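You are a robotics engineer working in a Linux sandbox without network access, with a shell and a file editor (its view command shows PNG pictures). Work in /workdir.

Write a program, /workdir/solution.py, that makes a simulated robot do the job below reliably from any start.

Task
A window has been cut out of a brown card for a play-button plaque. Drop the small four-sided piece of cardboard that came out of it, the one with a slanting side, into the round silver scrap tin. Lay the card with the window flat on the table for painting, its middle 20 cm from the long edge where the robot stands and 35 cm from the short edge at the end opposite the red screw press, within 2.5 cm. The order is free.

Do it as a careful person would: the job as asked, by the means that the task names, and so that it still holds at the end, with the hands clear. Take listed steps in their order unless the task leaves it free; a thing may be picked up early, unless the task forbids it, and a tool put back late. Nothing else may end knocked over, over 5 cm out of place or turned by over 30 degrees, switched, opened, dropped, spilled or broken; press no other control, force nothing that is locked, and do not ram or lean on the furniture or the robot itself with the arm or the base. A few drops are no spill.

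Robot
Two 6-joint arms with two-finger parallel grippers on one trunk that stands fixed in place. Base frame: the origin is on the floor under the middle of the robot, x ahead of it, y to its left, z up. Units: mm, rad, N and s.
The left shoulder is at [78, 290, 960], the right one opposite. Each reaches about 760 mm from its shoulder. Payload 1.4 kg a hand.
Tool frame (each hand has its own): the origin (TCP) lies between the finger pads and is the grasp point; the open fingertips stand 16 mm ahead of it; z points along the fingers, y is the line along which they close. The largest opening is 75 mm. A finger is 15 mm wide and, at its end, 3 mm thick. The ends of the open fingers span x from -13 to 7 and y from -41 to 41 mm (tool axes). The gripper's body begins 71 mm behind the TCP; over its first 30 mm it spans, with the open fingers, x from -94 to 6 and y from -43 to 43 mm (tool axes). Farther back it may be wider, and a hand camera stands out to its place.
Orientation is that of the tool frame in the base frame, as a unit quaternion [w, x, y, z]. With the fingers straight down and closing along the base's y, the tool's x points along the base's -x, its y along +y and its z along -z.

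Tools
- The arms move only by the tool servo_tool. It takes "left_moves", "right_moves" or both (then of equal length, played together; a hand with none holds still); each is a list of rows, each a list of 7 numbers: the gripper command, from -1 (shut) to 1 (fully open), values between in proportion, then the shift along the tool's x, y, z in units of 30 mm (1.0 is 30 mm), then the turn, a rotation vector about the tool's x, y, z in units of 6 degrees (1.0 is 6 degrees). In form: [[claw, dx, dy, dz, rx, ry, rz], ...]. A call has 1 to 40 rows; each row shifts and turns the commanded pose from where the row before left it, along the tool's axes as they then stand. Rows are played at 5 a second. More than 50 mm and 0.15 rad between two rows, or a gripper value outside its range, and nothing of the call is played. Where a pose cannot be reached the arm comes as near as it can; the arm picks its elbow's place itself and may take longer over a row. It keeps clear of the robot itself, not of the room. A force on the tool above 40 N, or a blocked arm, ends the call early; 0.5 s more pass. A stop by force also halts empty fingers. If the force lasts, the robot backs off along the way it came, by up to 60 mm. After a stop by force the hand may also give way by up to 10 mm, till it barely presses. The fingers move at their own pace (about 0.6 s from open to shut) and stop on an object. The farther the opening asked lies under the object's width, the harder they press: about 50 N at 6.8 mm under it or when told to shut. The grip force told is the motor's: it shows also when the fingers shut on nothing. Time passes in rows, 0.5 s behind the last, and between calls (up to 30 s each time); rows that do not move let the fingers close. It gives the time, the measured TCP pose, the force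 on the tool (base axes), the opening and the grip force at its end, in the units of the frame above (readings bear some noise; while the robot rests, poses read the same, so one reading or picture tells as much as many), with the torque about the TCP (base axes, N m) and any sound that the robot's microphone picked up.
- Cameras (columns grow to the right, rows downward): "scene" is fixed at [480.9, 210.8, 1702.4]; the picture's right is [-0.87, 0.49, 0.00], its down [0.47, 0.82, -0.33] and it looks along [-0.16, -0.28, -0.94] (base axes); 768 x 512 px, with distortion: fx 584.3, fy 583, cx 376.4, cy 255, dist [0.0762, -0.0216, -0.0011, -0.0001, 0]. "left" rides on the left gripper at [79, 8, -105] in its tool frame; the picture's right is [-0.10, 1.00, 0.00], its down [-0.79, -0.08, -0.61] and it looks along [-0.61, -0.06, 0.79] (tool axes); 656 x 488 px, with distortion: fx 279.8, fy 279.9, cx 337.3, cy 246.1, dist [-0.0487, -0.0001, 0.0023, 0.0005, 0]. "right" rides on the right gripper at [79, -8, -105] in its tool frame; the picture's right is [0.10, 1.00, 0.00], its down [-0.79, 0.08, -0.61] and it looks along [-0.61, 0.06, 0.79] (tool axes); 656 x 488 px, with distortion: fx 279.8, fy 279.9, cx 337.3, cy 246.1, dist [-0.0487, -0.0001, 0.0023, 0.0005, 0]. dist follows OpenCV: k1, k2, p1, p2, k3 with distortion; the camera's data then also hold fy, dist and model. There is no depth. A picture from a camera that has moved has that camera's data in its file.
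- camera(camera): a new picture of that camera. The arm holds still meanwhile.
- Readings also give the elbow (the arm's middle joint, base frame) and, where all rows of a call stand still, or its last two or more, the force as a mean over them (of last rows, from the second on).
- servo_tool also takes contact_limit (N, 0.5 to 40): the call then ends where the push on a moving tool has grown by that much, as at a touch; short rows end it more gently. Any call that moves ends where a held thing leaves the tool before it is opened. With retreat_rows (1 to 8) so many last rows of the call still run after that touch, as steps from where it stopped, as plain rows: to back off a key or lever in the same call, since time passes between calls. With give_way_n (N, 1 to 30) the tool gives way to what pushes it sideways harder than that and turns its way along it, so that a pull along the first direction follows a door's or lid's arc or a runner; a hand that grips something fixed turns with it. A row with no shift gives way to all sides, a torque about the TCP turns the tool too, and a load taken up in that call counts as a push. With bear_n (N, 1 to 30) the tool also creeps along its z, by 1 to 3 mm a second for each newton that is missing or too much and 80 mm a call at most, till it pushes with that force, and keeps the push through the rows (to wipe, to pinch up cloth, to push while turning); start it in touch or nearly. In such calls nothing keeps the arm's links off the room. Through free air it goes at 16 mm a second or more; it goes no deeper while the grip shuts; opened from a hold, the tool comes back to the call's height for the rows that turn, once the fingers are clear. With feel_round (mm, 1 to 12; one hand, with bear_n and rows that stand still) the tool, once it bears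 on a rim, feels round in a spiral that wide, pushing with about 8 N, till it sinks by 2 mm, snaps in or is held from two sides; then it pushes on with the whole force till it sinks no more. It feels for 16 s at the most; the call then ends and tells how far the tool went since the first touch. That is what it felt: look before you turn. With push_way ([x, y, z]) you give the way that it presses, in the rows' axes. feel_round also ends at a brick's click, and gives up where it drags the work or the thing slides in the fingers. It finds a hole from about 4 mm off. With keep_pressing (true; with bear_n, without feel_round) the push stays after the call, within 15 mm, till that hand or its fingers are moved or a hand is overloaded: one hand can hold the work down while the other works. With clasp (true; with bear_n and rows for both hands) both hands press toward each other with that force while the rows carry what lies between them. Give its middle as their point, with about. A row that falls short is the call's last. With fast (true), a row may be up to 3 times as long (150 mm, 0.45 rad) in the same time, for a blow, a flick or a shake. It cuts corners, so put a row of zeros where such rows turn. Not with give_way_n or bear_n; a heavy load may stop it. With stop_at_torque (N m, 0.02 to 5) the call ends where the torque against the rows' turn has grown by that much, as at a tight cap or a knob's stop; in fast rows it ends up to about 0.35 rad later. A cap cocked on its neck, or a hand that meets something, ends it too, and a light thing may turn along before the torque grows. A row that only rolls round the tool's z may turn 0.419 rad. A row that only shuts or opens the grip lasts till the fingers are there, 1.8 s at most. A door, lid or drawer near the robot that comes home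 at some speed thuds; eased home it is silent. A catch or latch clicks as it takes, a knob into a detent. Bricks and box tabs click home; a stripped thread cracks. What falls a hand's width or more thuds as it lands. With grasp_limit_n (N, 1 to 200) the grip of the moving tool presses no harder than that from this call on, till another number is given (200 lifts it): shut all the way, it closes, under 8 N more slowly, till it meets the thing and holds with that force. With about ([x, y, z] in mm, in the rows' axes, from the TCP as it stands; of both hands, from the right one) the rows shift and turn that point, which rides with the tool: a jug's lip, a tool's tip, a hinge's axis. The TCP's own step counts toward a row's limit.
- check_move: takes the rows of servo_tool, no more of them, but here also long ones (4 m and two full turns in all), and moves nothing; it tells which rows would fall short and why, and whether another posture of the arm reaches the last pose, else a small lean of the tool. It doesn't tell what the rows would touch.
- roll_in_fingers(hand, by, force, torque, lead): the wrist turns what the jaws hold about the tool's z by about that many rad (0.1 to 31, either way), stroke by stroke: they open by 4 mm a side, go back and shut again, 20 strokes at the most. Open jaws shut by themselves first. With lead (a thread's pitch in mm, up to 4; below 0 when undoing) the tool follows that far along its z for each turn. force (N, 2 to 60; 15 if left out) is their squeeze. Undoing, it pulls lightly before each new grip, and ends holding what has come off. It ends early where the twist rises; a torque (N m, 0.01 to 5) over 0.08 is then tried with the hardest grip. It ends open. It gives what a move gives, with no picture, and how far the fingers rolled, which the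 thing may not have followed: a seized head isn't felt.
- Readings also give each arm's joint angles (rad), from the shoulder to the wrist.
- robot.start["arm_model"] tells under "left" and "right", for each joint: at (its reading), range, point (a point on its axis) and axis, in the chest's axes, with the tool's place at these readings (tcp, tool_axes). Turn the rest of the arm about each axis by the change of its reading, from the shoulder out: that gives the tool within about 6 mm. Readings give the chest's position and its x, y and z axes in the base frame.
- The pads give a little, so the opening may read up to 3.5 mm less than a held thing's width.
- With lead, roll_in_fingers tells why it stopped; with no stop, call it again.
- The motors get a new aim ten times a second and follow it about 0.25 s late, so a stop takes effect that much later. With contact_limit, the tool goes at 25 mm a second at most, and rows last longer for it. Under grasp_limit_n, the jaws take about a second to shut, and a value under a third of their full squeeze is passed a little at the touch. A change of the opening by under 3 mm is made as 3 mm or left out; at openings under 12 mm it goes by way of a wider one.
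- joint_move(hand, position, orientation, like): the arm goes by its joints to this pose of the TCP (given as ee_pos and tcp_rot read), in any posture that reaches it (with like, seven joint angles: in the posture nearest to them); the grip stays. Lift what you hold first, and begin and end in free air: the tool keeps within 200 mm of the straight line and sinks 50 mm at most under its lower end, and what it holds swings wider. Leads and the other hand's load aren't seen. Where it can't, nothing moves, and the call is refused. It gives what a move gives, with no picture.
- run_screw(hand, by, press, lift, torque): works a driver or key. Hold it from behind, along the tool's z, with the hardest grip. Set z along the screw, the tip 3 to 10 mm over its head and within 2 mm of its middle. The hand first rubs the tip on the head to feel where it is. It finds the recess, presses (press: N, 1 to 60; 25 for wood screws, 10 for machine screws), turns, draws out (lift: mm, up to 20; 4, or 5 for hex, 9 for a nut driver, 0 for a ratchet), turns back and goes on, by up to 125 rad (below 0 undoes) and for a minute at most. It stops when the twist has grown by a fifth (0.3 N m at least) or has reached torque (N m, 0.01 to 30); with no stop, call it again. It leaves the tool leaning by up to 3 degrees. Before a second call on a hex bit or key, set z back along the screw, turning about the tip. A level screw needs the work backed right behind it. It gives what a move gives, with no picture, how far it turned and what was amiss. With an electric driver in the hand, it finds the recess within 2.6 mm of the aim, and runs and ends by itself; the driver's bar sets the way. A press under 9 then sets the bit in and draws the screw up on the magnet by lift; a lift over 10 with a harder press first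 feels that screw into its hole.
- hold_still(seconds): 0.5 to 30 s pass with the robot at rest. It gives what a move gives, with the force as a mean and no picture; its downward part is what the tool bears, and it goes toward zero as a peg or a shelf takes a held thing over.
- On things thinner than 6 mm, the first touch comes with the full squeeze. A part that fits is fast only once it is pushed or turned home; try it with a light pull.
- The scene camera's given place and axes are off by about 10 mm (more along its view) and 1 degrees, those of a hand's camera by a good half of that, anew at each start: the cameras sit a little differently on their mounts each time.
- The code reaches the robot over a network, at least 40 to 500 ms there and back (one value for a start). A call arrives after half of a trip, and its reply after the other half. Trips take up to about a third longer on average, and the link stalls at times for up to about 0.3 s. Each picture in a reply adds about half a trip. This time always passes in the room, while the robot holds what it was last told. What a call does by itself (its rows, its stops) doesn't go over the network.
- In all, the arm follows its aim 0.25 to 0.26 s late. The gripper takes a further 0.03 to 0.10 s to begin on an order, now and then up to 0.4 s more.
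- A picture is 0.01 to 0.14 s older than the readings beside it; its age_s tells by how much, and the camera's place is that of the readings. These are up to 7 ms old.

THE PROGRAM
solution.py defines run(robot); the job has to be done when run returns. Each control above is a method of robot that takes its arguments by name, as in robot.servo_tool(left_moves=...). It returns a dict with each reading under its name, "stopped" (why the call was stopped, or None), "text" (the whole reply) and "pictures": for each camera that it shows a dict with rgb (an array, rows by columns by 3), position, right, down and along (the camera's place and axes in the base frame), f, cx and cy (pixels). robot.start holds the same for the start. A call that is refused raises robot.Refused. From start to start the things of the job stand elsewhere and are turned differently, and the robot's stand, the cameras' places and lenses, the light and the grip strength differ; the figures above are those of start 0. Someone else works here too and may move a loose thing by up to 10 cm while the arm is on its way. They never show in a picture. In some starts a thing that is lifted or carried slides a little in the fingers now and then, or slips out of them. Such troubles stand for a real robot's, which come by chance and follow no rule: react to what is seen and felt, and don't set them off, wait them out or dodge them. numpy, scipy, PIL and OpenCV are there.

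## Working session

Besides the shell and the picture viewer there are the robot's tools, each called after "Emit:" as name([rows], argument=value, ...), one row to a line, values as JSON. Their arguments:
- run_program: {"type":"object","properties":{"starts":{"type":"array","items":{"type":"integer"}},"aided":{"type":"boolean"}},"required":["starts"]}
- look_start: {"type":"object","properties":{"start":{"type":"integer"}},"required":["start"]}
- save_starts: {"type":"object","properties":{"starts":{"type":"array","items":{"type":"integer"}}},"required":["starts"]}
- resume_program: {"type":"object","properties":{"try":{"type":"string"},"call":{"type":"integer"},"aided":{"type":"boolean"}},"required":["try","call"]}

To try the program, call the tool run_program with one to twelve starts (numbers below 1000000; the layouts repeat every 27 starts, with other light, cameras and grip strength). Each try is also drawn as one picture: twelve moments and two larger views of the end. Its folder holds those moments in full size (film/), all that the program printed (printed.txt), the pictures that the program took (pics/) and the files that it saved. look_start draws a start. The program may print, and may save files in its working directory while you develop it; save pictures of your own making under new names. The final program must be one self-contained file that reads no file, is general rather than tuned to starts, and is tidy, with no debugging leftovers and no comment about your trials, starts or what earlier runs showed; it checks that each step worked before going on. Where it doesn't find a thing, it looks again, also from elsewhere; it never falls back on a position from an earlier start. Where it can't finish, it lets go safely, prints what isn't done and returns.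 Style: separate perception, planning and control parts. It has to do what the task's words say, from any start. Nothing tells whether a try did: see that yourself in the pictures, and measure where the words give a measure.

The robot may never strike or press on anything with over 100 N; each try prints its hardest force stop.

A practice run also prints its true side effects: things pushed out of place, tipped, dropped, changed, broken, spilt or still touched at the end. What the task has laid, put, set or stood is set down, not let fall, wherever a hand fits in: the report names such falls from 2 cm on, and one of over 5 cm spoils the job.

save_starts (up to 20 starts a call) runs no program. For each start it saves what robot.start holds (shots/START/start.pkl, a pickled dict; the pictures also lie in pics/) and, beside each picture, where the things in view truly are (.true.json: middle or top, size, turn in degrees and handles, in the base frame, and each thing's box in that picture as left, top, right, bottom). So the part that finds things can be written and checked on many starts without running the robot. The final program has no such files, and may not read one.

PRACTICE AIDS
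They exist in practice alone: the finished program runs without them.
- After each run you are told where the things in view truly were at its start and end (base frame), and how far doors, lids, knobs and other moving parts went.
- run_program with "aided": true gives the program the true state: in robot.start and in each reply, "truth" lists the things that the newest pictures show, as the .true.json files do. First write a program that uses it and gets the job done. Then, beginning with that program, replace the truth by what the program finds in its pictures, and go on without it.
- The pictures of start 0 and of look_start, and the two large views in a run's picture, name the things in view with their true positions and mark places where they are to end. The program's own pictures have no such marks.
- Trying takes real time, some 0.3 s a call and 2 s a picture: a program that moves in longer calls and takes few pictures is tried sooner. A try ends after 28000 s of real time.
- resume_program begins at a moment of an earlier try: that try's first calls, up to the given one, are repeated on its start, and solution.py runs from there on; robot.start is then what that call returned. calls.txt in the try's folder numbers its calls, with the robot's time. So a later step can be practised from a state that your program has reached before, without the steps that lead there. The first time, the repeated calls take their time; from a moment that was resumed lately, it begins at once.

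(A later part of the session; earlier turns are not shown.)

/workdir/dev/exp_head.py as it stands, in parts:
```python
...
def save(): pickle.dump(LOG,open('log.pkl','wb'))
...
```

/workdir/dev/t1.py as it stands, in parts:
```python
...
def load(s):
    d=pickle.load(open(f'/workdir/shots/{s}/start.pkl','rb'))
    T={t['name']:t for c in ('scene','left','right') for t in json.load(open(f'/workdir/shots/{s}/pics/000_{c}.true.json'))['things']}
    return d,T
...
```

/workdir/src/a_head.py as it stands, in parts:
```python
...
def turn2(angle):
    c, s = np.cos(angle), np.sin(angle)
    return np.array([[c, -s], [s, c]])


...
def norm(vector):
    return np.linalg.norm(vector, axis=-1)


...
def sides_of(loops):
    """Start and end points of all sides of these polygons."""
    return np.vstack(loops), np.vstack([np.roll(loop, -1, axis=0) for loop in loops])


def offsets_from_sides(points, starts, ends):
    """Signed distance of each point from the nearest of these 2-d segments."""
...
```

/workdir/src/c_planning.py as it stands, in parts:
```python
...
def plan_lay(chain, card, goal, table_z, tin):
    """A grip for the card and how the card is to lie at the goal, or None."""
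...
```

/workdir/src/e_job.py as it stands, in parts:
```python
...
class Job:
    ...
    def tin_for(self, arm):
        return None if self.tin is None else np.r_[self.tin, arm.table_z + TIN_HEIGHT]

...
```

```bash
cd /workdir && cat src/e_job.py; cat runs/010_start0/printed.txt
```

```text
# ======================================================================================
# The job
# ======================================================================================

class Setback(Exception):
    """A step has not worked; the part of the job that it belongs to is begun anew."""


@dataclass
class Look:
    view: View
    flats: dict
    tin: np.ndarray


class Job:
    def __init__(self, robot):
        self.robot = robot
        self.arms = {side: Arm(robot, side) for side in SIDES}
        self.safe_z = min(arm.read.p[2] for arm in self.arms.values()) - 15.0
        self.table_z = None
        self.places = {}            # where each thing was last seen, by any camera
        self.tin = None             # where a hand's camera, which is truer, last saw the tin
        self.long_edge = None       # as the scene camera sees it
        self.press_way = None

    # ------------------------------------------------------------------------- looking

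    def look_from_above(self):
        """Notes what the scene camera shows."""
        view = View(self.robot.camera(camera="scene")["pictures"]["scene"])
        sightings = {name: find_flat(view, shape, self.table_z, deg(0.6), 40.0) for name, shape in SHAPES.items()}
        sightings = {name: s for name, s in sightings.items() if s}
        for name, sighting in sightings.items():
            self.places[name] = sighting.flat.xy
            self.table_z = self.table_z or sighting.table_z
            self.long_edge = self.long_edge or table_edges(view, sighting.flat, sighting.table_z, UP[1:])[0]
        tin = None if self.table_z is None else find_tin(view, self.table_z, 15.0)
        if tin is not None:
            self.places["tin"] = tin[:2]
        print("DBG scene", {k: v.round() for k, v in self.places.items()}, list(sightings), tin, self.table_z)
        return Look(view, {name: s.flat for name, s in sightings.items()}, tin)

    def look(self, arm, names=tuple(SHAPES)):
        """Notes what the hand's camera shows; flats in view also tell how the hand truly leans."""
        view = arm.picture()
        arm.table_z = arm.table_z or self.table_z
        sightings = {name: find_flat(view, SHAPES[name], arm.table_z, arm.lean_sd, arm.height_sd) for name in names}
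        sightings = {name: s for name, s in sightings.items() if s}
        flats = self.level(arm, view, sightings) if sightings else {}
        tin = None if arm.table_z is None else find_tin(view, arm.table_z, arm.height_sd)
        self.places.update({name: flat.xy for name, flat in flats.items()})
        if tin is not None:
            self.places["tin"] = self.tin = tin[:2]
        print("DBG look", arm.side, {k: (f.xy.round(1).tolist(), round(float(np.degrees(f.yaw)), 1), f.mirrored) for k, f in flats.items()},
              "tin", None if tin is None else tin.round(1), "z", arm.table_z and round(arm.table_z, 1), np.degrees(arm.wrist_errors).round(1), arm.mount_known)
        return Look(view, flats, tin)

    def level(self, arm, view, sightings):
        """Corrects the arm and the view by these sightings; gives the flats as they then lie."""
        fitted = list(sightings.values())
        if len(fitted) > 1:
            fitted = fit_flats(view, fitted, arm.lean_sd, arm.height_sd)
        lean, table_z, yaw = fitted[0].lean, fitted[0].table_z, 0.0
        view.pose = turn_about(view.pose.p, lean) @ view.pose
        if self.long_edge and not arm.yaw_known:
            edge = table_edges(view, fitted[0].flat, table_z, UP[1:])[0]
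            if edge and abs(wrap(heading(self.long_edge.inward) - heading(edge.inward))) < deg(12):
                yaw, arm.yaw_known = wrap(heading(self.long_edge.inward) - heading(edge.inward)), True
        tool = arm.tool
        arm.learn_turn(rotvec_of(turn(UP * yaw) @ turn(lean)))
        camera = Pose(turn(UP * yaw) @ turn(lean) @ tool.R, tool.p) @ arm.mount
        change, view.pose = camera @ view.pose.inverse(), camera
        arm.table_z, arm.lean_sd, arm.height_sd = table_z + change.p[2], deg(0.5), 4.0
        self.table_z = self.table_z or arm.table_z
        return {name: replace(s.flat, xy=change.apply(np.r_[s.flat.xy, table_z])[:2], yaw=s.flat.yaw + yaw)
                for name, s in zip(sightings, fitted)}

    def look_at(self, arm, xy, distance=300.0, yaw=0.0, least_pitch=0.0):
        table_z = arm.table_z or self.table_z
        pose = viewing_pose(arm.chain, arm.mount, np.r_[xy, table_z], distance, yaw, least_pitch)
        if pose is None:
            return Look(None, {}, None)
        arm.asked_opening = FULL_OPENING
        arm.move(pose)
        return self.look(arm)

    def tin_for(self, arm):
        return None if self.tin is None else np.r_[self.tin, arm.table_z + TIN_HEIGHT]

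    def park(self, arm, yaw=deg(45)):
        """Takes the hand up and aside, where its camera looks along the table."""
        if arm.table_z is not None:
            arm.rise(arm.table_z + TIN_HEIGHT + 50.0)
        sign = SIDES[arm.side]
        arm.asked_opening = FULL_OPENING
        pose = Pose(orientation(sign * yaw, deg(70)), np.array([350.0, sign * 470.0, self.safe_z]))
        if norm(arm.read.p - pose.p) > 20.0 or norm(rotvec_of(pose.R.T @ arm.tool.R)) > deg(5):
            arm.move(pose, 40.0)

    def park_all(self, but=None):
        for arm in self.arms.values():
            if arm is not but:
                self.park(arm)

    def find_press(self):
        """Looks toward both ends of the table and notes the way to the red press."""
        for yaw in deg([45, 75, 15]):
            patches = []
            for arm in self.arms.values():
                self.park(arm, yaw)
                way, size = red_patch(arm.picture())
                if way[1] * SIDES[arm.side] > 0.3 * norm(way):
                    patches.append((size, SIDES[arm.side]))
            patches = sorted(patches + [(0.0, 0.0)] * 2, reverse=True)
            print("DBG press", patches)
            if patches[0][0] > max(6e-4, 2.5 * patches[1][0]):
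                self.press_way = np.array([0.0, patches[0][1]])
                return
        raise Setback("the red press was not found")

    def search(self, name):
        """Looks for a thing afresh: from above, then with the hands' cameras along the table."""
        self.places.pop(name, None)
        self.park_all()
        self.look_from_above()
        for arm in self.arms.values():
            for x, y in ((330.0, 350.0), (330.0, 130.0), (460.0, 130.0), (460.0, 350.0)):
                if name in self.places:
                    break
                arm.move(Pose(orientation(0.0, deg(15)), np.array([x, y * SIDES[arm.side], self.safe_z])))
                self.look(arm)
            self.park(arm)
        if name not in self.places:
            raise Setback(f"the {name} was not found")
        return self.places[name]

    def arms_for(self, *places):
        """The arms, the one that has the shorter way to the farthest of these places first."""
        return sorted(self.arms.values(),
                      key=lambda arm: max(norm(xy - arm.chain.points[0, :2]) for xy in places))

    # ------------------------------------------------------------------------ handling

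    def pinch(self, arm, name, flat, plan):
        """Brings the fingertips down on both sides of the flat and closes them lightly.

        Gives the grip, and the flat as it lay."""
        for _ in range(4):
            grip = plan(flat)
            if grip is None:
                raise Setback(f"no grip on the {name} is in reach")
            print("DBG", grip)
            arm.asked_opening = grip.opening
            flat, in_place = self.come_down(arm, name, grip, flat)
            if in_place:
                arm.set_fingers(0.0, grasp_limit_n=PINCH_FORCE)
                print("DBG closed", arm.opening)
                if not arm.holds(grip.width):
                    raise Setback(f"the fingers missed the {name}")
                return grip, flat
            arm.rise(arm.table_z + TIP[2] + HOVER)
            if flat is None:
                break
        raise Setback(f"the {name} did not stay where it was seen")

    def come_down(self, arm, name, grip, flat):
        """Lowers the open fingers by stages, looking at each. Gives the flat as last seen,
        and whether the fingertips stand on the table beside it."""
        for height, slack in ((HOVER, 25.0), (7.0, 9.0), (0.0, 5.0)):
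            target = grip.pose(flat, arm.table_z)
            if height > 0.0:
                arm.move(target.shifted(UP * height), 25.0 if height == HOVER else 12.0)
            if height < HOVER and not arm.settle(target, 1.5, angle_within=deg(0.4)):
                return flat, False
            if height == 0.0 and not arm.touch_down(target.p[2]):
                return flat, False
            flat = self.look(arm, [name]).flats.get(name)
            if flat is None:
                return None, False
            target, tool = grip.pose(flat, arm.table_z), arm.tool
            if (norm(target.p[:2] - tool.p[:2]) > slack or norm(rotvec_of(target.R.T @ tool.R)) > deg(slack)
                    or gap_to_tin(target.apply(hand_points(grip.opening)), self.tin_for(arm)) < 3.0):
                return flat, False
        return flat, True

    def let_go(self, arm):
        """Opens the fingers, first lowering what they hold to the table, and takes the hand up."""
        if arm.asked_opening == 0.0:
            if arm.opening > 5.0 and gap_to_tin(arm.tool.apply(hand_points(FULL_OPENING)) * [1, 1, 0],
                                                self.tin_for(arm)) > 0.0:
                arm.touch_down(arm.table_z + (arm.tool.R @ -TIP)[2])
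            arm.set_fingers(min(FULL_OPENING, arm.opening + 2 * RELEASE))
        if arm.table_z is not None:
            arm.rise(arm.table_z + TIP[2] + HOVER)

    # ------------------------------------------------------------- the cut-out and the tin

    def scrap_cut_out(self):
        for name in ("cut-out", "tin"):
            if name not in self.places:
                self.search(name)
        arm = self.arms_for(self.places["cut-out"], self.places["tin"])[0]
        self.park_all(but=arm)
        if self.look_at(arm, self.places["tin"], 330.0).tin is None:
            self.places.pop("tin")
            raise Setback("the tin was not where it had been seen")
        flat = self.look_at(arm, self.places["cut-out"], 260.0).flats.get("cut-out")
        if flat is None:
            self.places.pop("cut-out")
            raise Setback("the cut-out was not where it had been seen")
        grip, flat = self.pinch(arm, "cut-out", flat,
                                lambda flat: plan_pick(arm.chain, flat, arm.table_z, self.tin_for(arm)))
        outline = np.c_[flat.loops()[0], np.full(len(flat.loops()[0]), arm.table_z + THICKNESS / 2)]
        held = arm.tool.inverse().apply(outline)
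        held[:, 1] -= (held[:, 1].min() + held[:, 1].max()) / 2
        self.drop_into_tin(arm, grip, held)
        self.look_at(arm, self.tin, 230.0)
        self.park(arm)
        self.look_from_above()

    def drop_into_tin(self, arm, grip, held):
        def check(moved):
            if not arm.holds(grip.width):
                raise Setback("the cut-out slipped out of the fingers")

        check(arm.rise(arm.table_z + TIN_HEIGHT + 40.0))
        for _ in range(3):
            tin = self.tin_for(arm)
            pose = plan_drop(arm.chain, held, grip.width, tin)
            if pose is None:
                raise Setback("the tin is out of reach")
            print("DBG drop", (pose.p - tin).round(), np.degrees(Rotation.from_matrix(pose.R @ np.diag([-1.0, 1, -1])).as_euler("ZYX")).round(),
                  "dip", tin[2] - pose.apply(held)[:, 2].min(), "r", norm(pose.apply(held)[:, :2] - tin[:2]).max())
            check(arm.move(pose.shifted(UP * OVER_TIN), 15.0))
            seen = self.look(arm, []).tin
            if seen is None:
                raise Setback("the tin was not where it had been seen")
            if norm(seen[:2] - tin[:2]) > 25.0:
                continue
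            pose = pose.shifted(seen - tin)
            check(arm.move(pose.shifted(UP * 24.0), 10.0))
            check(arm.settle(pose, 1.5, angle_within=deg(2)))
            self.look(arm, [])
            check(arm.glide(pose))
            check(arm.settle(pose, 2.0, height_within=3.0, angle_within=deg(2)))
            self.look(arm, [])
            arm.set_fingers(grip.width + RELEASE)
            arm.picture()
            arm.rise(pose.p[2] + 40.0)
            return
        raise Setback("the tin did not stay where it was seen")

    # ------------------------------------------------------------------------- the card

    def survey_card(self, arm):
        """The card and its goal, from one picture that shows the card and both edges."""
        for aside, distance, pitch in ((110.0, 430.0, 25), (0.0, 430.0, 25), (170.0, 500.0, 35), (50.0, 520.0, 35)):
            look = self.look_at(arm, self.places["card"] - aside * self.press_way, distance, 0.0, deg(pitch))
            if "card" in look.flats:
                card = look.flats["card"]
                long_edge, short_edge = table_edges(look.view, card, arm.table_z, self.press_way)
                if long_edge and short_edge:
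                    print("DBG edges", long_edge.distance(card.xy), short_edge.distance(card.xy), goal_between(long_edge, short_edge))
                    return card, goal_between(long_edge, short_edge)
        self.places.pop("card")
        raise Setback("the card and the table's edges were not seen together")

    def lay_card(self):
        if self.press_way is None:
            self.find_press()
        if "card" not in self.places:
            self.search("card")
        arm = self.arms_for(self.places["card"] - 100.0 * self.press_way)[0]
        self.park_all(but=arm)
        card, goal = self.survey_card(arm)
        for _ in range(2):
            if norm(card.xy - goal) < TOLERANCE / 2:
                return
            self.carry_card(arm, card, goal)
            card, goal = self.survey_card(arm)
        if norm(card.xy - goal) > TOLERANCE - 5.0:
            raise Setback(f"the card lies {norm(card.xy - goal):.0f} mm from its place")

    def carry_card(self, arm, card, goal):
        def plan(card):
            return plan_lay(arm.chain, card, goal, arm.table_z, self.tin_for(arm)) or (None, None)

        grip, card = self.pinch(arm, "card", card, lambda card: plan(card)[0])
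        laid = plan(card)[1]
        start = arm.tool
        target = grip.pose(laid, arm.table_z) @ grip.pose(card, arm.table_z).inverse() @ start
        print("DBG lay", np.degrees(laid.yaw - card.yaw))
        for step in (lambda: arm.rise(start.p[2] + CARRY),
                     lambda: arm.glide(target.shifted(UP * CARRY)),
                     lambda: arm.settle(target, 2.0, angle_within=deg(1))):
            moved = step()
            print("DBG height", arm.read.p[2] - start.p[2], arm.opening)
            if not arm.holds(grip.width):
                raise Setback("the card slipped out of the fingers")
        if not arm.touch_down(target.p[2]):
            raise Setback("the table was not felt under the card")
        arm.set_fingers(grip.opening)
        arm.rise(target.p[2] + HOVER)
        self.places["card"] = goal

    # ---------------------------------------------------------------------------- in all

    def attempt(self, part, tries=6):
        """Does a part of the job, anew after each setback. Gives None, or what is amiss."""
        trouble = None
        for _ in range(tries):
            try:
                part()
                return None
            except (Setback, self.robot.Refused) as setback:
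                trouble = str(setback)
                print("Setback:", trouble)
                for arm in self.arms.values():
                    self.let_go(arm)
        return trouble

    def run(self):
        self.attempt(self.find_press, tries=1)
        self.park_all()
        self.look_from_above()
        troubles = {"the cut-out is not in the tin": self.attempt(self.scrap_cut_out),
                    "the card is not at its place": self.attempt(self.lay_card)}
        self.park_all()
        for undone, trouble in troubles.items():
            if trouble:
                print(f"Not done: {undone} ({trouble}).")
        if not any(troubles.values()):
            print("Done: the cut-out is in the tin and the card lies at its place.")


def run(robot):
    Job(robot).run()
DBG press [(np.float64(0.0033262180731472558), -1.0), (0.0, 0.0), (0.0, 0.0)]
DBG scene {'cut-out': array([422., -99.]), 'card': array([450., 211.]), 'tin': array([ 500., -236.])} ['cut-out', 'card'] [ 500.3870064  -236.32641167  822.76413463] 777.2685819691619
DBG look right {'cut-out': ([420.5, -86.3], 1.3, False)} tin [ 502.6 -225.2  804.4] z 761.2 [-0.1 -0.2  0. ] True
DBG look right {'cut-out': ([423.0, -88.0], -0.7, False), 'card': ([453.4, 221.8], -0.9, False)} tin None z 759.7 [0.2 0.9 2.1] True
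DBG Grip(point=(-11.0, 0.0), across=1.5707963267948966, width=49.0, opening=68.0, pitch=np.float64(0.0), flipped=False)
DBG look right {'cut-out': ([423.9, -87.7], -0.8, False)} tin None z 759.2 [0.1 1.  2.1] True
DBG settle [-3.4 -0.6  0. ] [-0.1  1.  -0.1]
DBG settle [1.6 0.4 0. ] [-0.2 -0.2 -0.2]
DBG settle [1.1 0.6 0. ] [-0.  -0.3  0.2]
DBG look right {'cut-out': ([424.3, -88.3], -1.0, False)} tin [ 498.1 -228.6  804.8] z 759.2 [0.  1.1 2.1] True
DBG settle [ 1.4 -0.3  0. ] [-0.1 -0.1  0.3]
DBG touch 13.99721687923909 0.9679758123397733 -7.0
DBG touch 4.0 0.7679758123397278 -11.0
DBG look right {'cut-out': ([424.6, -88.2], -1.0, False)} tin None z 758.6 [0.1 1.2 2.1] True
DBG closed 47.6
DBG drop [-18.  -3.  22.] [  9. -50.   0.] dip 4.0 r 30.610854175012204
DBG look right {} tin [ 503.2 -231.1  805.6] z 758.6 [0.1 1.2 2.1] True
DBG settle [-1.6 -0.8  0. ] [-0.2  0.4  0.1]
DBG settle [1.8 0.2 0. ] [ 0.1 -0.3  0.1]
DBG settle [1.1 0.9 0. ] [ 0.  -0.3 -0. ]
DBG look right {} tin [ 502.6 -231.4  805. ] z 758.6 [0.1 1.2 2.1] True
DBG settle [-4.1 -1.2  0. ] [0.1 0.1 0.1]
DBG settle [1.4 0.2 0. ] [ 0.1 -0.5  0. ]
DBG look right {} tin None z 758.6 [0.1 1.2 2.1] True
DBG look right {} tin None z 758.6 [0.1 1.2 2.1] True
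DBG scene {'cut-out': array([425., -88.]), 'card': array([450., 211.]), 'tin': array([ 500., -237.])} ['card'] [ 500.40810945 -236.50542405  822.49653338] 777.2685819691619
DBG look left {'card': ([451.9, 214.0], -0.6, False)} tin [ 500.1 -239.9  804.9] z 761.3 [ 1.3  1.5 -1.8] True
DBG edges 130.1207266828876 174.9106495540246 [519.40750054  34.00098095]
DBG Grip(point=(-4.0, 29.3), across=1.5707963267948966, width=12.5, opening=36.0, pitch=np.float64(0.0), flipped=False)
DBG look left {'card': ([450.0, 218.5], -0.4, False)} tin None z 759.5 [ 1.   1.8 -1.8] True
DBG settle [-3.5 -0.4  0. ] [0.4 0.8 0. ]
DBG settle [ 2.  -0.3  0. ] [-0.  -0.1  0. ]
DBG settle [ 2.4 -0.   0. ] [-0.1 -0.3  0.1]
DBG settle [0.7 0.4 0. ] [-0.1 -0.1  0. ]
DBG look left {'card': ([450.1, 220.7], -0.2, False)} tin None z 759.3 [ 1.2  2.1 -1.8] True
DBG settle [0.7 2.3 0. ] [ 0.2 -0.2 -0.2]
DBG settle [-1.6  2.   0. ] [ 0.1  0.  -0.1]
DBG settle [-2.  -1.3  0. ] [-0.1  0.1  0.2]
DBG settle [ 0.1 -0.8  0. ] [-0.1 -0.2  0.1]
DBG touch 14.145897424257669 0.1705665589028058 -7.0
DBG touch 4.0 -0.12943344109714872 -11.0
DBG look left {'card': ([450.2, 220.6], -0.2, False)} tin None z 758.9 [ 1.3  2.3 -1.8] True
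DBG closed 10.7
DBG lay 50.0
DBG height 10.5 10.7
DBG height 12.299999999999955 10.7
DBG settle [-0.6  0.8  0. ] [-0.2 -0.4  0.5]
DBG height 12.299999999999955 10.7
DBG touch 16.299999999999955 3.3999999999999773 -9.199999999999932
DBG touch 4.0 2.8999999999999773 -13.199999999999932
DBG look left {'card': ([521.2, 28.8], 50.3, False)} tin [ 497.8 -233.2  804.2] z 760.3 [ 1.2  2.3 -1.8] True
DBG edges 202.905256240207 367.2549170701931 [518.54551891  46.13767134]
DBG Grip(point=(-4.0, 29.3), across=1.5707963267948966, width=12.5, opening=36.0, pitch=np.float64(0.0), flipped=False)
DBG look left {'card': ([523.8, 34.6], 50.7, False)} tin None z 762.8 [ 1.2  2.3 -1.8] True
DBG settle [-2.5  1.4  0. ] [-0.9  0.6  0.1]
DBG settle [ 1.  -1.6  0. ] [ 0.2 -0.1  0.2]
DBG settle [0.4 0.  0. ] [ 0.2 -0.1  0.1]
DBG look left {'card': ([522.5, 34.1], 50.5, False)} tin None z 762.3 [ 1.3  2.3 -1.8] True
DBG settle [-0.5 -1.   0. ] [ 0.3 -0.1  0.3]
DBG touch 16.088510395033836 0.6412730547150431 -8.568308071793695
DBG touch 4.0 -0.05872694528488864 -12.568308071793695
DBG look left {'card': ([523.3, 34.2], 50.5, False)} tin None z 761.6 [ 1.4  2.3 -1.8] True
DBG closed 10.7
DBG lay 0.0
DBG height 14.199999999999932 10.7
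DBG height 7.7999999999999545 10.7
DBG settle [2.1 0.8 0. ] [ 0.5 -0.2  0.2]
DBG settle [0.9 0.9 0. ] [0.1 0.1 0.2]
DBG height 7.599999999999909 10.7
DBG touch 21.800000000000068 0.5 -7.0
DBG touch 4.0 0.1999999999999318 -11.0
DBG look left {'card': ([518.3, 39.6], 50.6, False)} tin [ 498.1 -232.8  804.3] z 760.7 [ 1.1  2.3 -1.8] True
DBG edges 199.46338256428146 356.65261576487035 [518.93413179  46.22167035]
Done: the cut-out is in the tin and the card lies at its place.
```

```bash
cd /workdir && ls runs/010_start0 runs/010_start0/pics runs/010_start0/film && cat dev/sheet.py && cat dev/t1.py && cat dev/build.sh && nproc && cat runs/010_start0/calls.txt | head -100
```

```text
runs/010_start0:
calls.txt
film
film.png
pics
printed.txt
solution.py

runs/010_start0/film:
00_0s.png
01_7s.png
02_19s.png
03_31s.png
04_44s.png
05_56s.png
06_61s.png
07_72s.png
08_83s.png
09_97s.png
10_109s.png
11_118s.png

runs/010_start0/pics:
000_left.json
000_left.png
000_right.json
000_right.png
000_scene.json
000_scene.png
002_left.json
002_left.png
005_right.json
005_right.png
006_scene.json
006_scene.png
008_right.json
008_right.png
011_right.json
011_right.png
013_right.json
013_right.png
018_right.json
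018_right.png
021_right.json
021_right.png
027_right.json
027_right.png
031_right.json
031_right.png
035_right.json
035_right.png
037_right.json
037_right.png
041_right.json
041_right.png
043_scene.json
043_scene.png
045_left.json
045_left.png
048_left.json
048_left.png
054_left.json
054_left.png
061_left.json
061_left.png
077_left.json
077_left.png
080_left.json
080_left.png
084_left.json
084_left.png
088_left.json
088_left.png
100_left.json
100_left.png
import sys,pickle,numpy as np,cv2
from PIL import Image
cam=sys.argv[1]; out=sys.argv[2]; ss=[int(a) for a in sys.argv[3:]]
ims=[]
for s in ss:
    d=pickle.load(open(f'shots/{s}/start.pkl','rb'))
    im=d['pictures'][cam]['rgb'].copy()
    cv2.putText(im,str(s),(5,30),0,1,(255,0,0),2)
    ims.append(im)
while len(ims)%3: ims.append(ims[0]*0)
Image.fromarray(np.vstack([np.hstack(ims[i:i+3]) for i in range(0,len(ims),3)])).save(out)
import sys,pickle,json,time
exec(open('/workdir/src/a_head.py').read()+open('/workdir/src/b_perception.py').read())
np.set_printoptions(suppress=True,linewidth=200,precision=2)
def q2R(q): return Rotation.from_quat([q[1],q[2],q[3],q[0]]).as_matrix()
def load(s):
    d=pickle.load(open(f'/workdir/shots/{s}/start.pkl','rb'))
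    T={t['name']:t for c in ('scene','left','right') for t in json.load(open(f'/workdir/shots/{s}/pics/000_{c}.true.json'))['things']}
    return d,T
if __name__=='__main__':
  for s in range(40):
    d,T=load(s);v=View(d['pictures']['scene']);t0=time.time();out=[]
    for sh,n in((CUT_OUT,'cardboard cut-out'),(WINDOW_CARD,'window card')):
        f=find_flat(v,sh,None,deg(.6),40)
        out.append('None' if f is None else f"{(f.flat.xy-T[n]['centre'][:2]).round()} {np.degrees(f.flat.yaw):.1f} {'M' if f.flat.mirrored else ''} z{f.table_z:.0f} m{f.misfit:.2f}")
    for side in SIDES:
        v=View(d['pictures'][side]);tool=Pose(q2R(d[side+'_tcp_rot']),np.array(d[side+'_ee_pos']));nom=tool.inverse()@v.pose
        m=mount_from_fingertips([v],nom)
        out.append('None' if m is None else str((m.p-nom.p).round()))
        for sh in (CUT_OUT,WINDOW_CARD):
            f=find_flat(v,sh,760,deg(3),15);out.append('-' if f is None else 'M' if f.flat.mirrored else 'ok')
    print(s,*out,f'{time.time()-t0:.1f}s')
cd /workdir; cat src/a_head.py src/b_perception.py src/c_planning.py src/d_control.py src/e_job.py > solution.py; python3 -c "import solution"
2
1 3.1 s servo_tool
2 3.3 s camera
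3 6.4 s servo_tool
4 6.6 s camera
5 6.9 s camera
6 10.8 s servo_tool
7 11.0 s camera
8 13.5 s servo_tool
9 13.7 s camera
10 15.7 s servo_tool
11 15.9 s camera
12 18.1 s servo_tool
13 19.0 s servo_tool
14 19.9 s servo_tool
15 20.0 s camera
16 22.0 s servo_tool
17 22.9 s servo_tool
18 23.0 s camera
19 26.3 s servo_tool
20 28.4 s servo_tool
21 31.4 s servo_tool
22 31.6 s camera
23 33.2 s servo_tool
24 34.2 s servo_tool
25 35.1 s servo_tool
26 35.3 s camera
27 36.9 s servo_tool
28 37.8 s servo_tool
29 38.0 s camera
30 39.7 s servo_tool
31 39.9 s camera
32 41.7 s servo_tool
33 44.0 s servo_tool
34 44.2 s camera
35 47.7 s servo_tool
36 47.9 s camera
37 51.4 s servo_tool
38 51.6 s camera
39 55.6 s servo_tool
40 55.7 s camera
41 57.8 s servo_tool
42 58.8 s servo_tool
43 59.7 s servo_tool
44 60.6 s servo_tool
45 60.8 s camera
46 62.3 s servo_tool
47 63.1 s servo_tool
48 64.0 s servo_tool
49 65.5 s servo_tool
50 66.4 s servo_tool
51 66.5 s camera
52 70.3 s servo_tool
53 71.6 s servo_tool
54 73.1 s servo_tool
55 74.6 s servo_tool
56 76.0 s servo_tool
57 77.5 s servo_tool
58 79.0 s servo_tool
59 80.7 s servo_tool
60 81.5 s servo_tool
61 83.0 s servo_tool
62 85.1 s servo_tool
63 87.6 s servo_tool
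64 87.8 s camera
65 91.3 s servo_tool
66 91.5 s camera
67 93.3 s servo_tool
68 94.2 s servo_tool
69 95.1 s servo_tool
70 95.2 s camera
71 97.3 s servo_tool
72 98.2 s servo_tool
73 98.4 s camera
74 102.1 s servo_tool
75 103.4 s servo_tool
76 104.2 s servo_tool
77 105.1 s servo_tool
78 107.0 s servo_tool
79 107.9 s servo_tool
80 109.4 s servo_tool
81 111.5 s servo_tool
82 113.9 s servo_tool
83 114.1 s camera
84 117.8 s servo_tool
```

View /workdir/runs/010_start0/film.png

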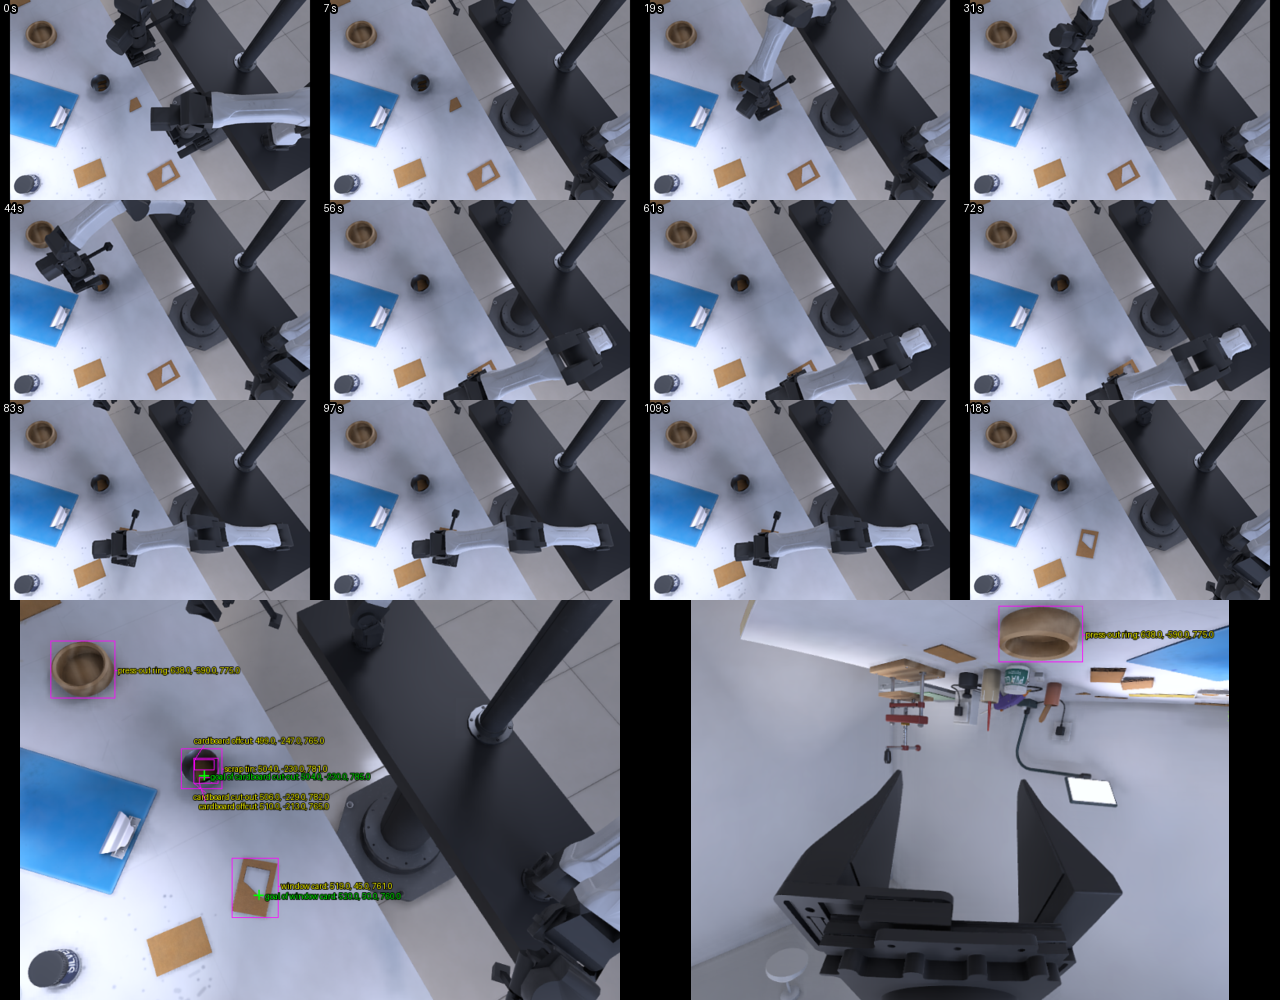

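```bash
cd /workdir && cat > dev/ps.py <<'E'
import sys,numpy as np,cv2,glob,os
from PIL import Image
run=sys.argv[1]; out='view/'+sys.argv[2]+'.png'; ns=sys.argv[3:]
cols=int(os.environ.get('C',3)); sc=float(os.environ.get('S',0.75))
ims=[]
for n in ns:
    f=glob.glob(f'runs/{run}*/pics/{int(n):03d}_*.png')[0]
    im=cv2.resize(np.array(Image.open(f).convert('RGB')),(int(656*sc),int(488*sc)),interpolation=cv2.INTER_AREA)
    cv2.putText(im,n,(5,25),0,.8,(255,0,0),2); ims.append(im)
while len(ims)%cols: ims.append(ims[0]*0)
Image.fromarray(np.vstack([np.hstack(ims[i:i+cols]) for i in range(0,len(ims),cols)])).save(out)
E
python3 dev/ps.py 010 a 8 27 31 35 37 41
```

```text
(no output)
```

View /workdir/view/a.png

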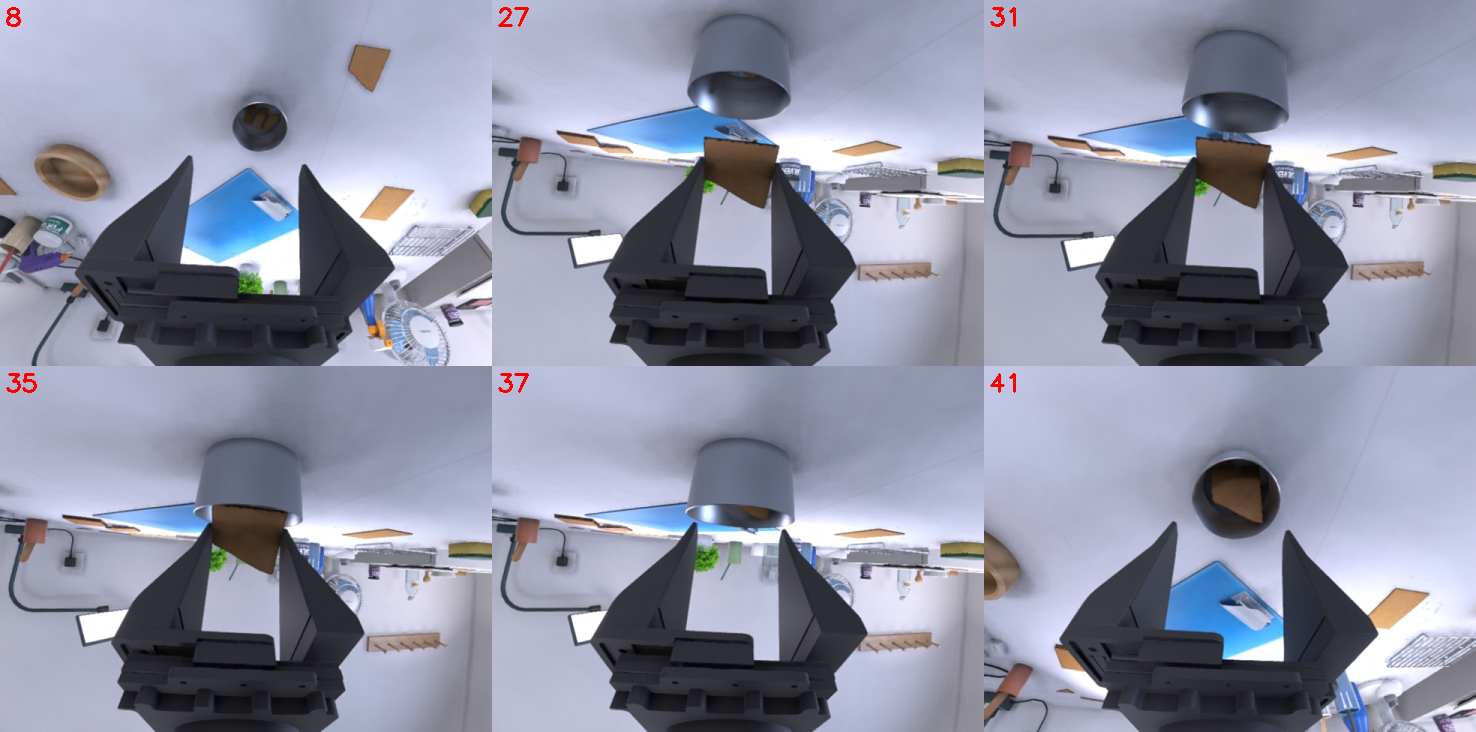

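```bash
cd /workdir && cat > dev/t5.py <<'E'
import sys;sys.path.insert(0,'dev')
from t1 import *
for s in range(27):
    d,T=load(s)
    if s==0: print(T['window card'], list(T))
    c=np.array(T['window card']['centre'][:2]); g=c+[70,-170]
    out=[]
    allT=[t for cam in ('scene','left','right') for t in json.load(open(f'/workdir/shots/{s}/pics/000_{cam}.true.json'))['things']]
    seen=set()
    for t in allT:
        key=(t['name'],tuple(t['centre']))
        if key in seen or t['name'] in('window card','cardboard offcut'): continue
        seen.add(key)
        sz=np.array(t['size'][:2]); yaw=np.radians(t.get('turn',t.get('turn_deg',0)) or 0)
        box=np.array([[-1,-1],[1,-1],[1,1],[-1,1]])*sz/2@turn2(yaw).T+t['centre'][:2]
        dist=abs(offsets_from_sides(g[None],*sides_of([box])))[0]
        path=min(abs(offsets_from_sides(np.linspace(c,g,20),*sides_of([box]))))
        if min(dist,path)<110: out.append(f"{t['name']} {dist:.0f}/{path:.0f}")
    print(s,g,out)
E
python3 dev/t5.py; python3 dev/ps.py 010 a 45 80 100
```

```text
{'name': 'window card', 'centre': [450.0, 220.0, 761.0], 'size': [71.0, 108.0, 3.0], 'yaw': -90.0, 'tilt': 0, 'foot_top_z': [760.0, 763.0], 'box': [532, 216, 609, 274]} ['cardboard cut-out', 'scrap tin', 'window card', 'front strip', 'cardboard offcut', 'sponge']Traceback (most recent call last):
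  File "/workdir/dev/t5.py", line 11, in <module>
    key=(t['name'],tuple(t['centre']))
                         ~^^^^^^^^^^
KeyError: 'centre'
```

View /workdir/view/a.png

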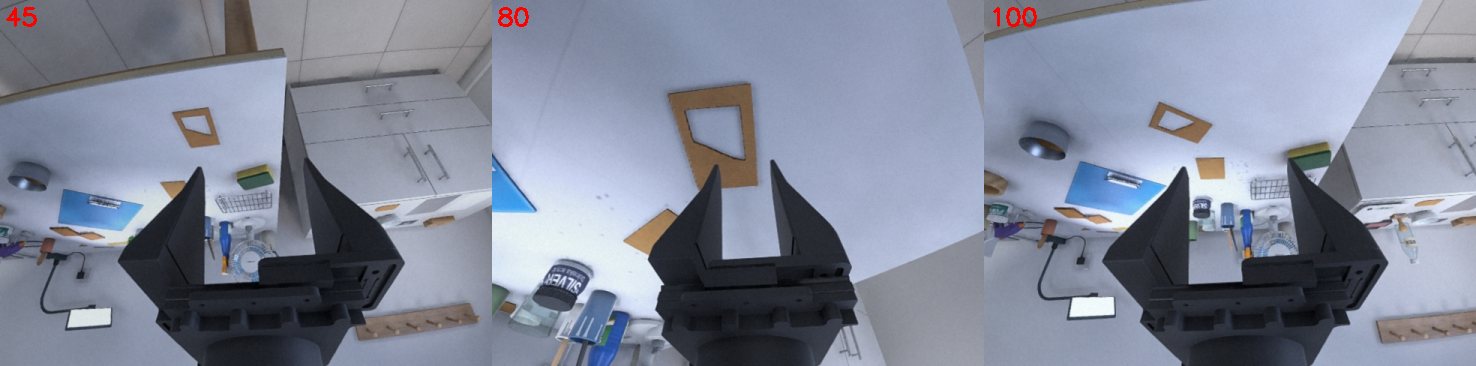

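```bash
cd /workdir && cat > dev/t5.py <<'E'
import sys;sys.path.insert(0,'dev')
from t1 import *
for s in range(27):
    d,T=load(s)
    c=np.array(T['window card']['centre'][:2]); g=c+[70,-170]
    out=[]
    allT=[t for cam in ('scene','left','right') for t in json.load(open(f'/workdir/shots/{s}/pics/000_{cam}.true.json'))['things']]
    seen=set()
    for t in allT:
        if 'centre' not in t:
            if s==0: print(t)
            continue
        key=(t['name'],tuple(t['centre']))
        if key in seen or t['name'] in('window card','cardboard offcut'): continue
        seen.add(key)
        sz=np.array(t['size'][:2]); yaw=np.radians(t.get('yaw',0) or 0)
        box=np.array([[-1,-1],[1,-1],[1,1],[-1,1]])*sz/2@turn2(yaw).T+t['centre'][:2]
        dist=abs(offsets_from_sides(g[None],*sides_of([box])))[0]
        path=min(abs(offsets_from_sides(np.linspace(c,g,20),*sides_of([box]))))
        if min(dist,path)<110: out.append(f"{t['name']} {dist:.0f}/{path:.0f}")
    print(s,g,out)
E
python3 dev/t5.py
```

```text
{'name': 'front strip', 'top': [450.0, -400.0, 760.0], 'size': [1200.0, 250.0], 'yaw': -90.0}Traceback (most recent call last):
  File "/workdir/dev/t5.py", line 16, in <module>
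    sz=np.array(t['size'][:2]); yaw=np.radians(t.get('yaw',0) or 0)
                ~^^^^^^^^
KeyError: 'size'
```

```bash
cd /workdir && sed -i "s/sz=np.array(t\['size'\]\[:2\])/sz=np.array(t.get('size',[t.get('diameter',80)]*2)[:2])/" dev/t5.py && python3 dev/t5.py; cat shots/0/pics/000_scene.true.json | head -60
```

```text
{'name': 'front strip', 'top': [450.0, -400.0, 760.0], 'size': [1200.0, 250.0], 'yaw': -90.0}
{'name': 'front strip', 'top': [450.0, -400.0, 760.0], 'size': [1200.0, 250.0], 'yaw': -90.0}
{'name': 'front strip', 'top': [450.0, -400.0, 760.0], 'size': [1200.0, 250.0], 'yaw': -90.0}
0 [520.  50.] []
1 [570.   0.] []
2 [520.   0.] []
3 [520. -50.] []
4 [470. 100.] ['scrap tin 62/62']
5 [570.   0.] []
6 [470.  50.] []
7 [570.  50.] []
8 [620. 100.] []
9 [520.  50.] []
10 [520. 100.] []
11 [520.  50.] ['scrap tin 69/69']
12 [570. 100.] []
13 [520. 100.] []
14 [620.  50.] ['scrap tin 91/91']
15 [620. 100.] ['scrap tin 96/96']
16 [520.  50.] []
17 [570. 100.] []
18 [670. 100.] []
19 [570.   0.] []
20 [520. 100.] []
21 [620. 100.] []
22 [620.  50.] []
23 [470. 100.] []
24 [520. 100.] []
25 [670.  50.] []
26 [570.  50.] []
{"time_s": 0.0, "things": [{"name": "cardboard cut-out", "centre": [424.0, -90.0, 761.0], "size": [49.0, 57.0, 3.0], "yaw": -90.0, "tilt": 0, "foot_top_z": [760.0, 763.0], "box": [306, 248, 337, 288]}, {"name": "scrap tin", "centre": [504.0, -230.0, 781.0], "size": [80.0, 78.0, 42.0], "yaw": 157.0, "tilt": 0, "foot_top_z": [760.0, 802.0], "box": [206, 190, 258, 241]}, {"name": "window card", "centre": [450.0, 220.0, 761.0], "size": [71.0, 108.0, 3.0], "yaw": -90.0, "tilt": 0, "foot_top_z": [760.0, 763.0], "box": [350, 408, 436, 489]}, {"name": "front strip", "top": [450.0, -400.0, 760.0], "size": [1200.0, 250.0], "yaw": -90.0}, {"name":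 "cardboard offcut", "centre": [499.0, -247.0, 765.0], "size": [42.0, 14.0, 3.0], "yaw": 165.0, "tilt": 0, "foot_top_z": [764.0, 767.0], "box": [223, 204, 248, 217]}, {"name": "cardboard offcut", "centre": [504.0, -230.0, 765.0], "size": [39.0, 14.0, 3.0], "yaw": 159.0, "tilt": 0, "foot_top_z": [764.0, 767.0], "box": [224, 216, 248, 225]}, {"name": "cardboard offcut", "centre": [510.0, -213.0, 765.0], "size": [36.0, 14.0, 3.0], "yaw": 153.0, "tilt": 0, "foot_top_z": [764.0, 767.0], "box": [226, 226, 245, 234]}, {"name": "sponge", "centre": [650.0, 325.0, 776.0], "corners": [[691.0, 289.0, 763.0], [667.0, 376.0, 763.0], [610.0, 360.0, 763.0], [633.0, 274.0, 789.0]], "top_z": 792.0}]}
```

```bash
cd /workdir && python3 - <<'E'
import re
p='src/e_job.py'; s=open(p).read()
s=s.replace('''        def plan(card):
            return plan_lay(arm.chain, card, goal, arm.table_z, self.tin_for(arm)) or (None, None)
''','''        surveyed = card.xy

        def plan(card):
            drift = card.xy - surveyed
            place = goal + drift if norm(drift) < 15.0 else goal
            return plan_lay(arm.chain, card, place, arm.table_z, self.tin_for(arm)) or (None, None)
''')
s=s.replace('''for k, f in flats.items()},
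              "tin"''','''for k, f in flats.items()}, "tin"''')
s=s.replace('''as_euler("ZYX")).round(),
                  "dip"''','''as_euler("ZYX")).round(), "dip"''')
open(p,'w').write(s)
E
cat > dev/z_debug.py <<'E'


class _Spy:
    def __init__(self, robot):
        self._r, self._last, self._n = robot, {}, 0
        self._truth(robot.start)

    def _truth(self, reply):
        for t in reply.get("truth") or []:
            if t.get("name") in ("cardboard cut-out", "scrap tin", "window card"):
                now = (tuple(t["centre"]), t.get("yaw"), t.get("tilt"))
                if self._last.get(t["name"]) != now:
                    print("   TRUE", t["name"], *now)
                self._last[t["name"]] = now

    def __getattr__(self, name):
        f = getattr(self._r, name)
        if name not in ("camera", "servo_tool", "hold_still", "joint_move"):
            return f

        def call(**kw):
            reply = f(**kw)
            self._n += 1
            if name == "camera":
                print("   pic", self._n, kw["camera"])
            elif reply.get("stopped") or "sound" in reply["text"].lower():
                print("   call", self._n, reply.get("stopped"), [l for l in reply["text"].split("\n") if "sound" in l.lower()])
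            self._truth(reply)
            return reply
        return call


def run(robot):
    Job(_Spy(robot)).run()
E
cat > dev/build.sh <<'E'
cd /workdir; cat src/a_head.py src/b_perception.py src/c_planning.py src/d_control.py src/e_job.py dev/z_debug.py > solution.py; python3 -c "import solution"
E
sh dev/build.sh
```

```text
(no output)
```

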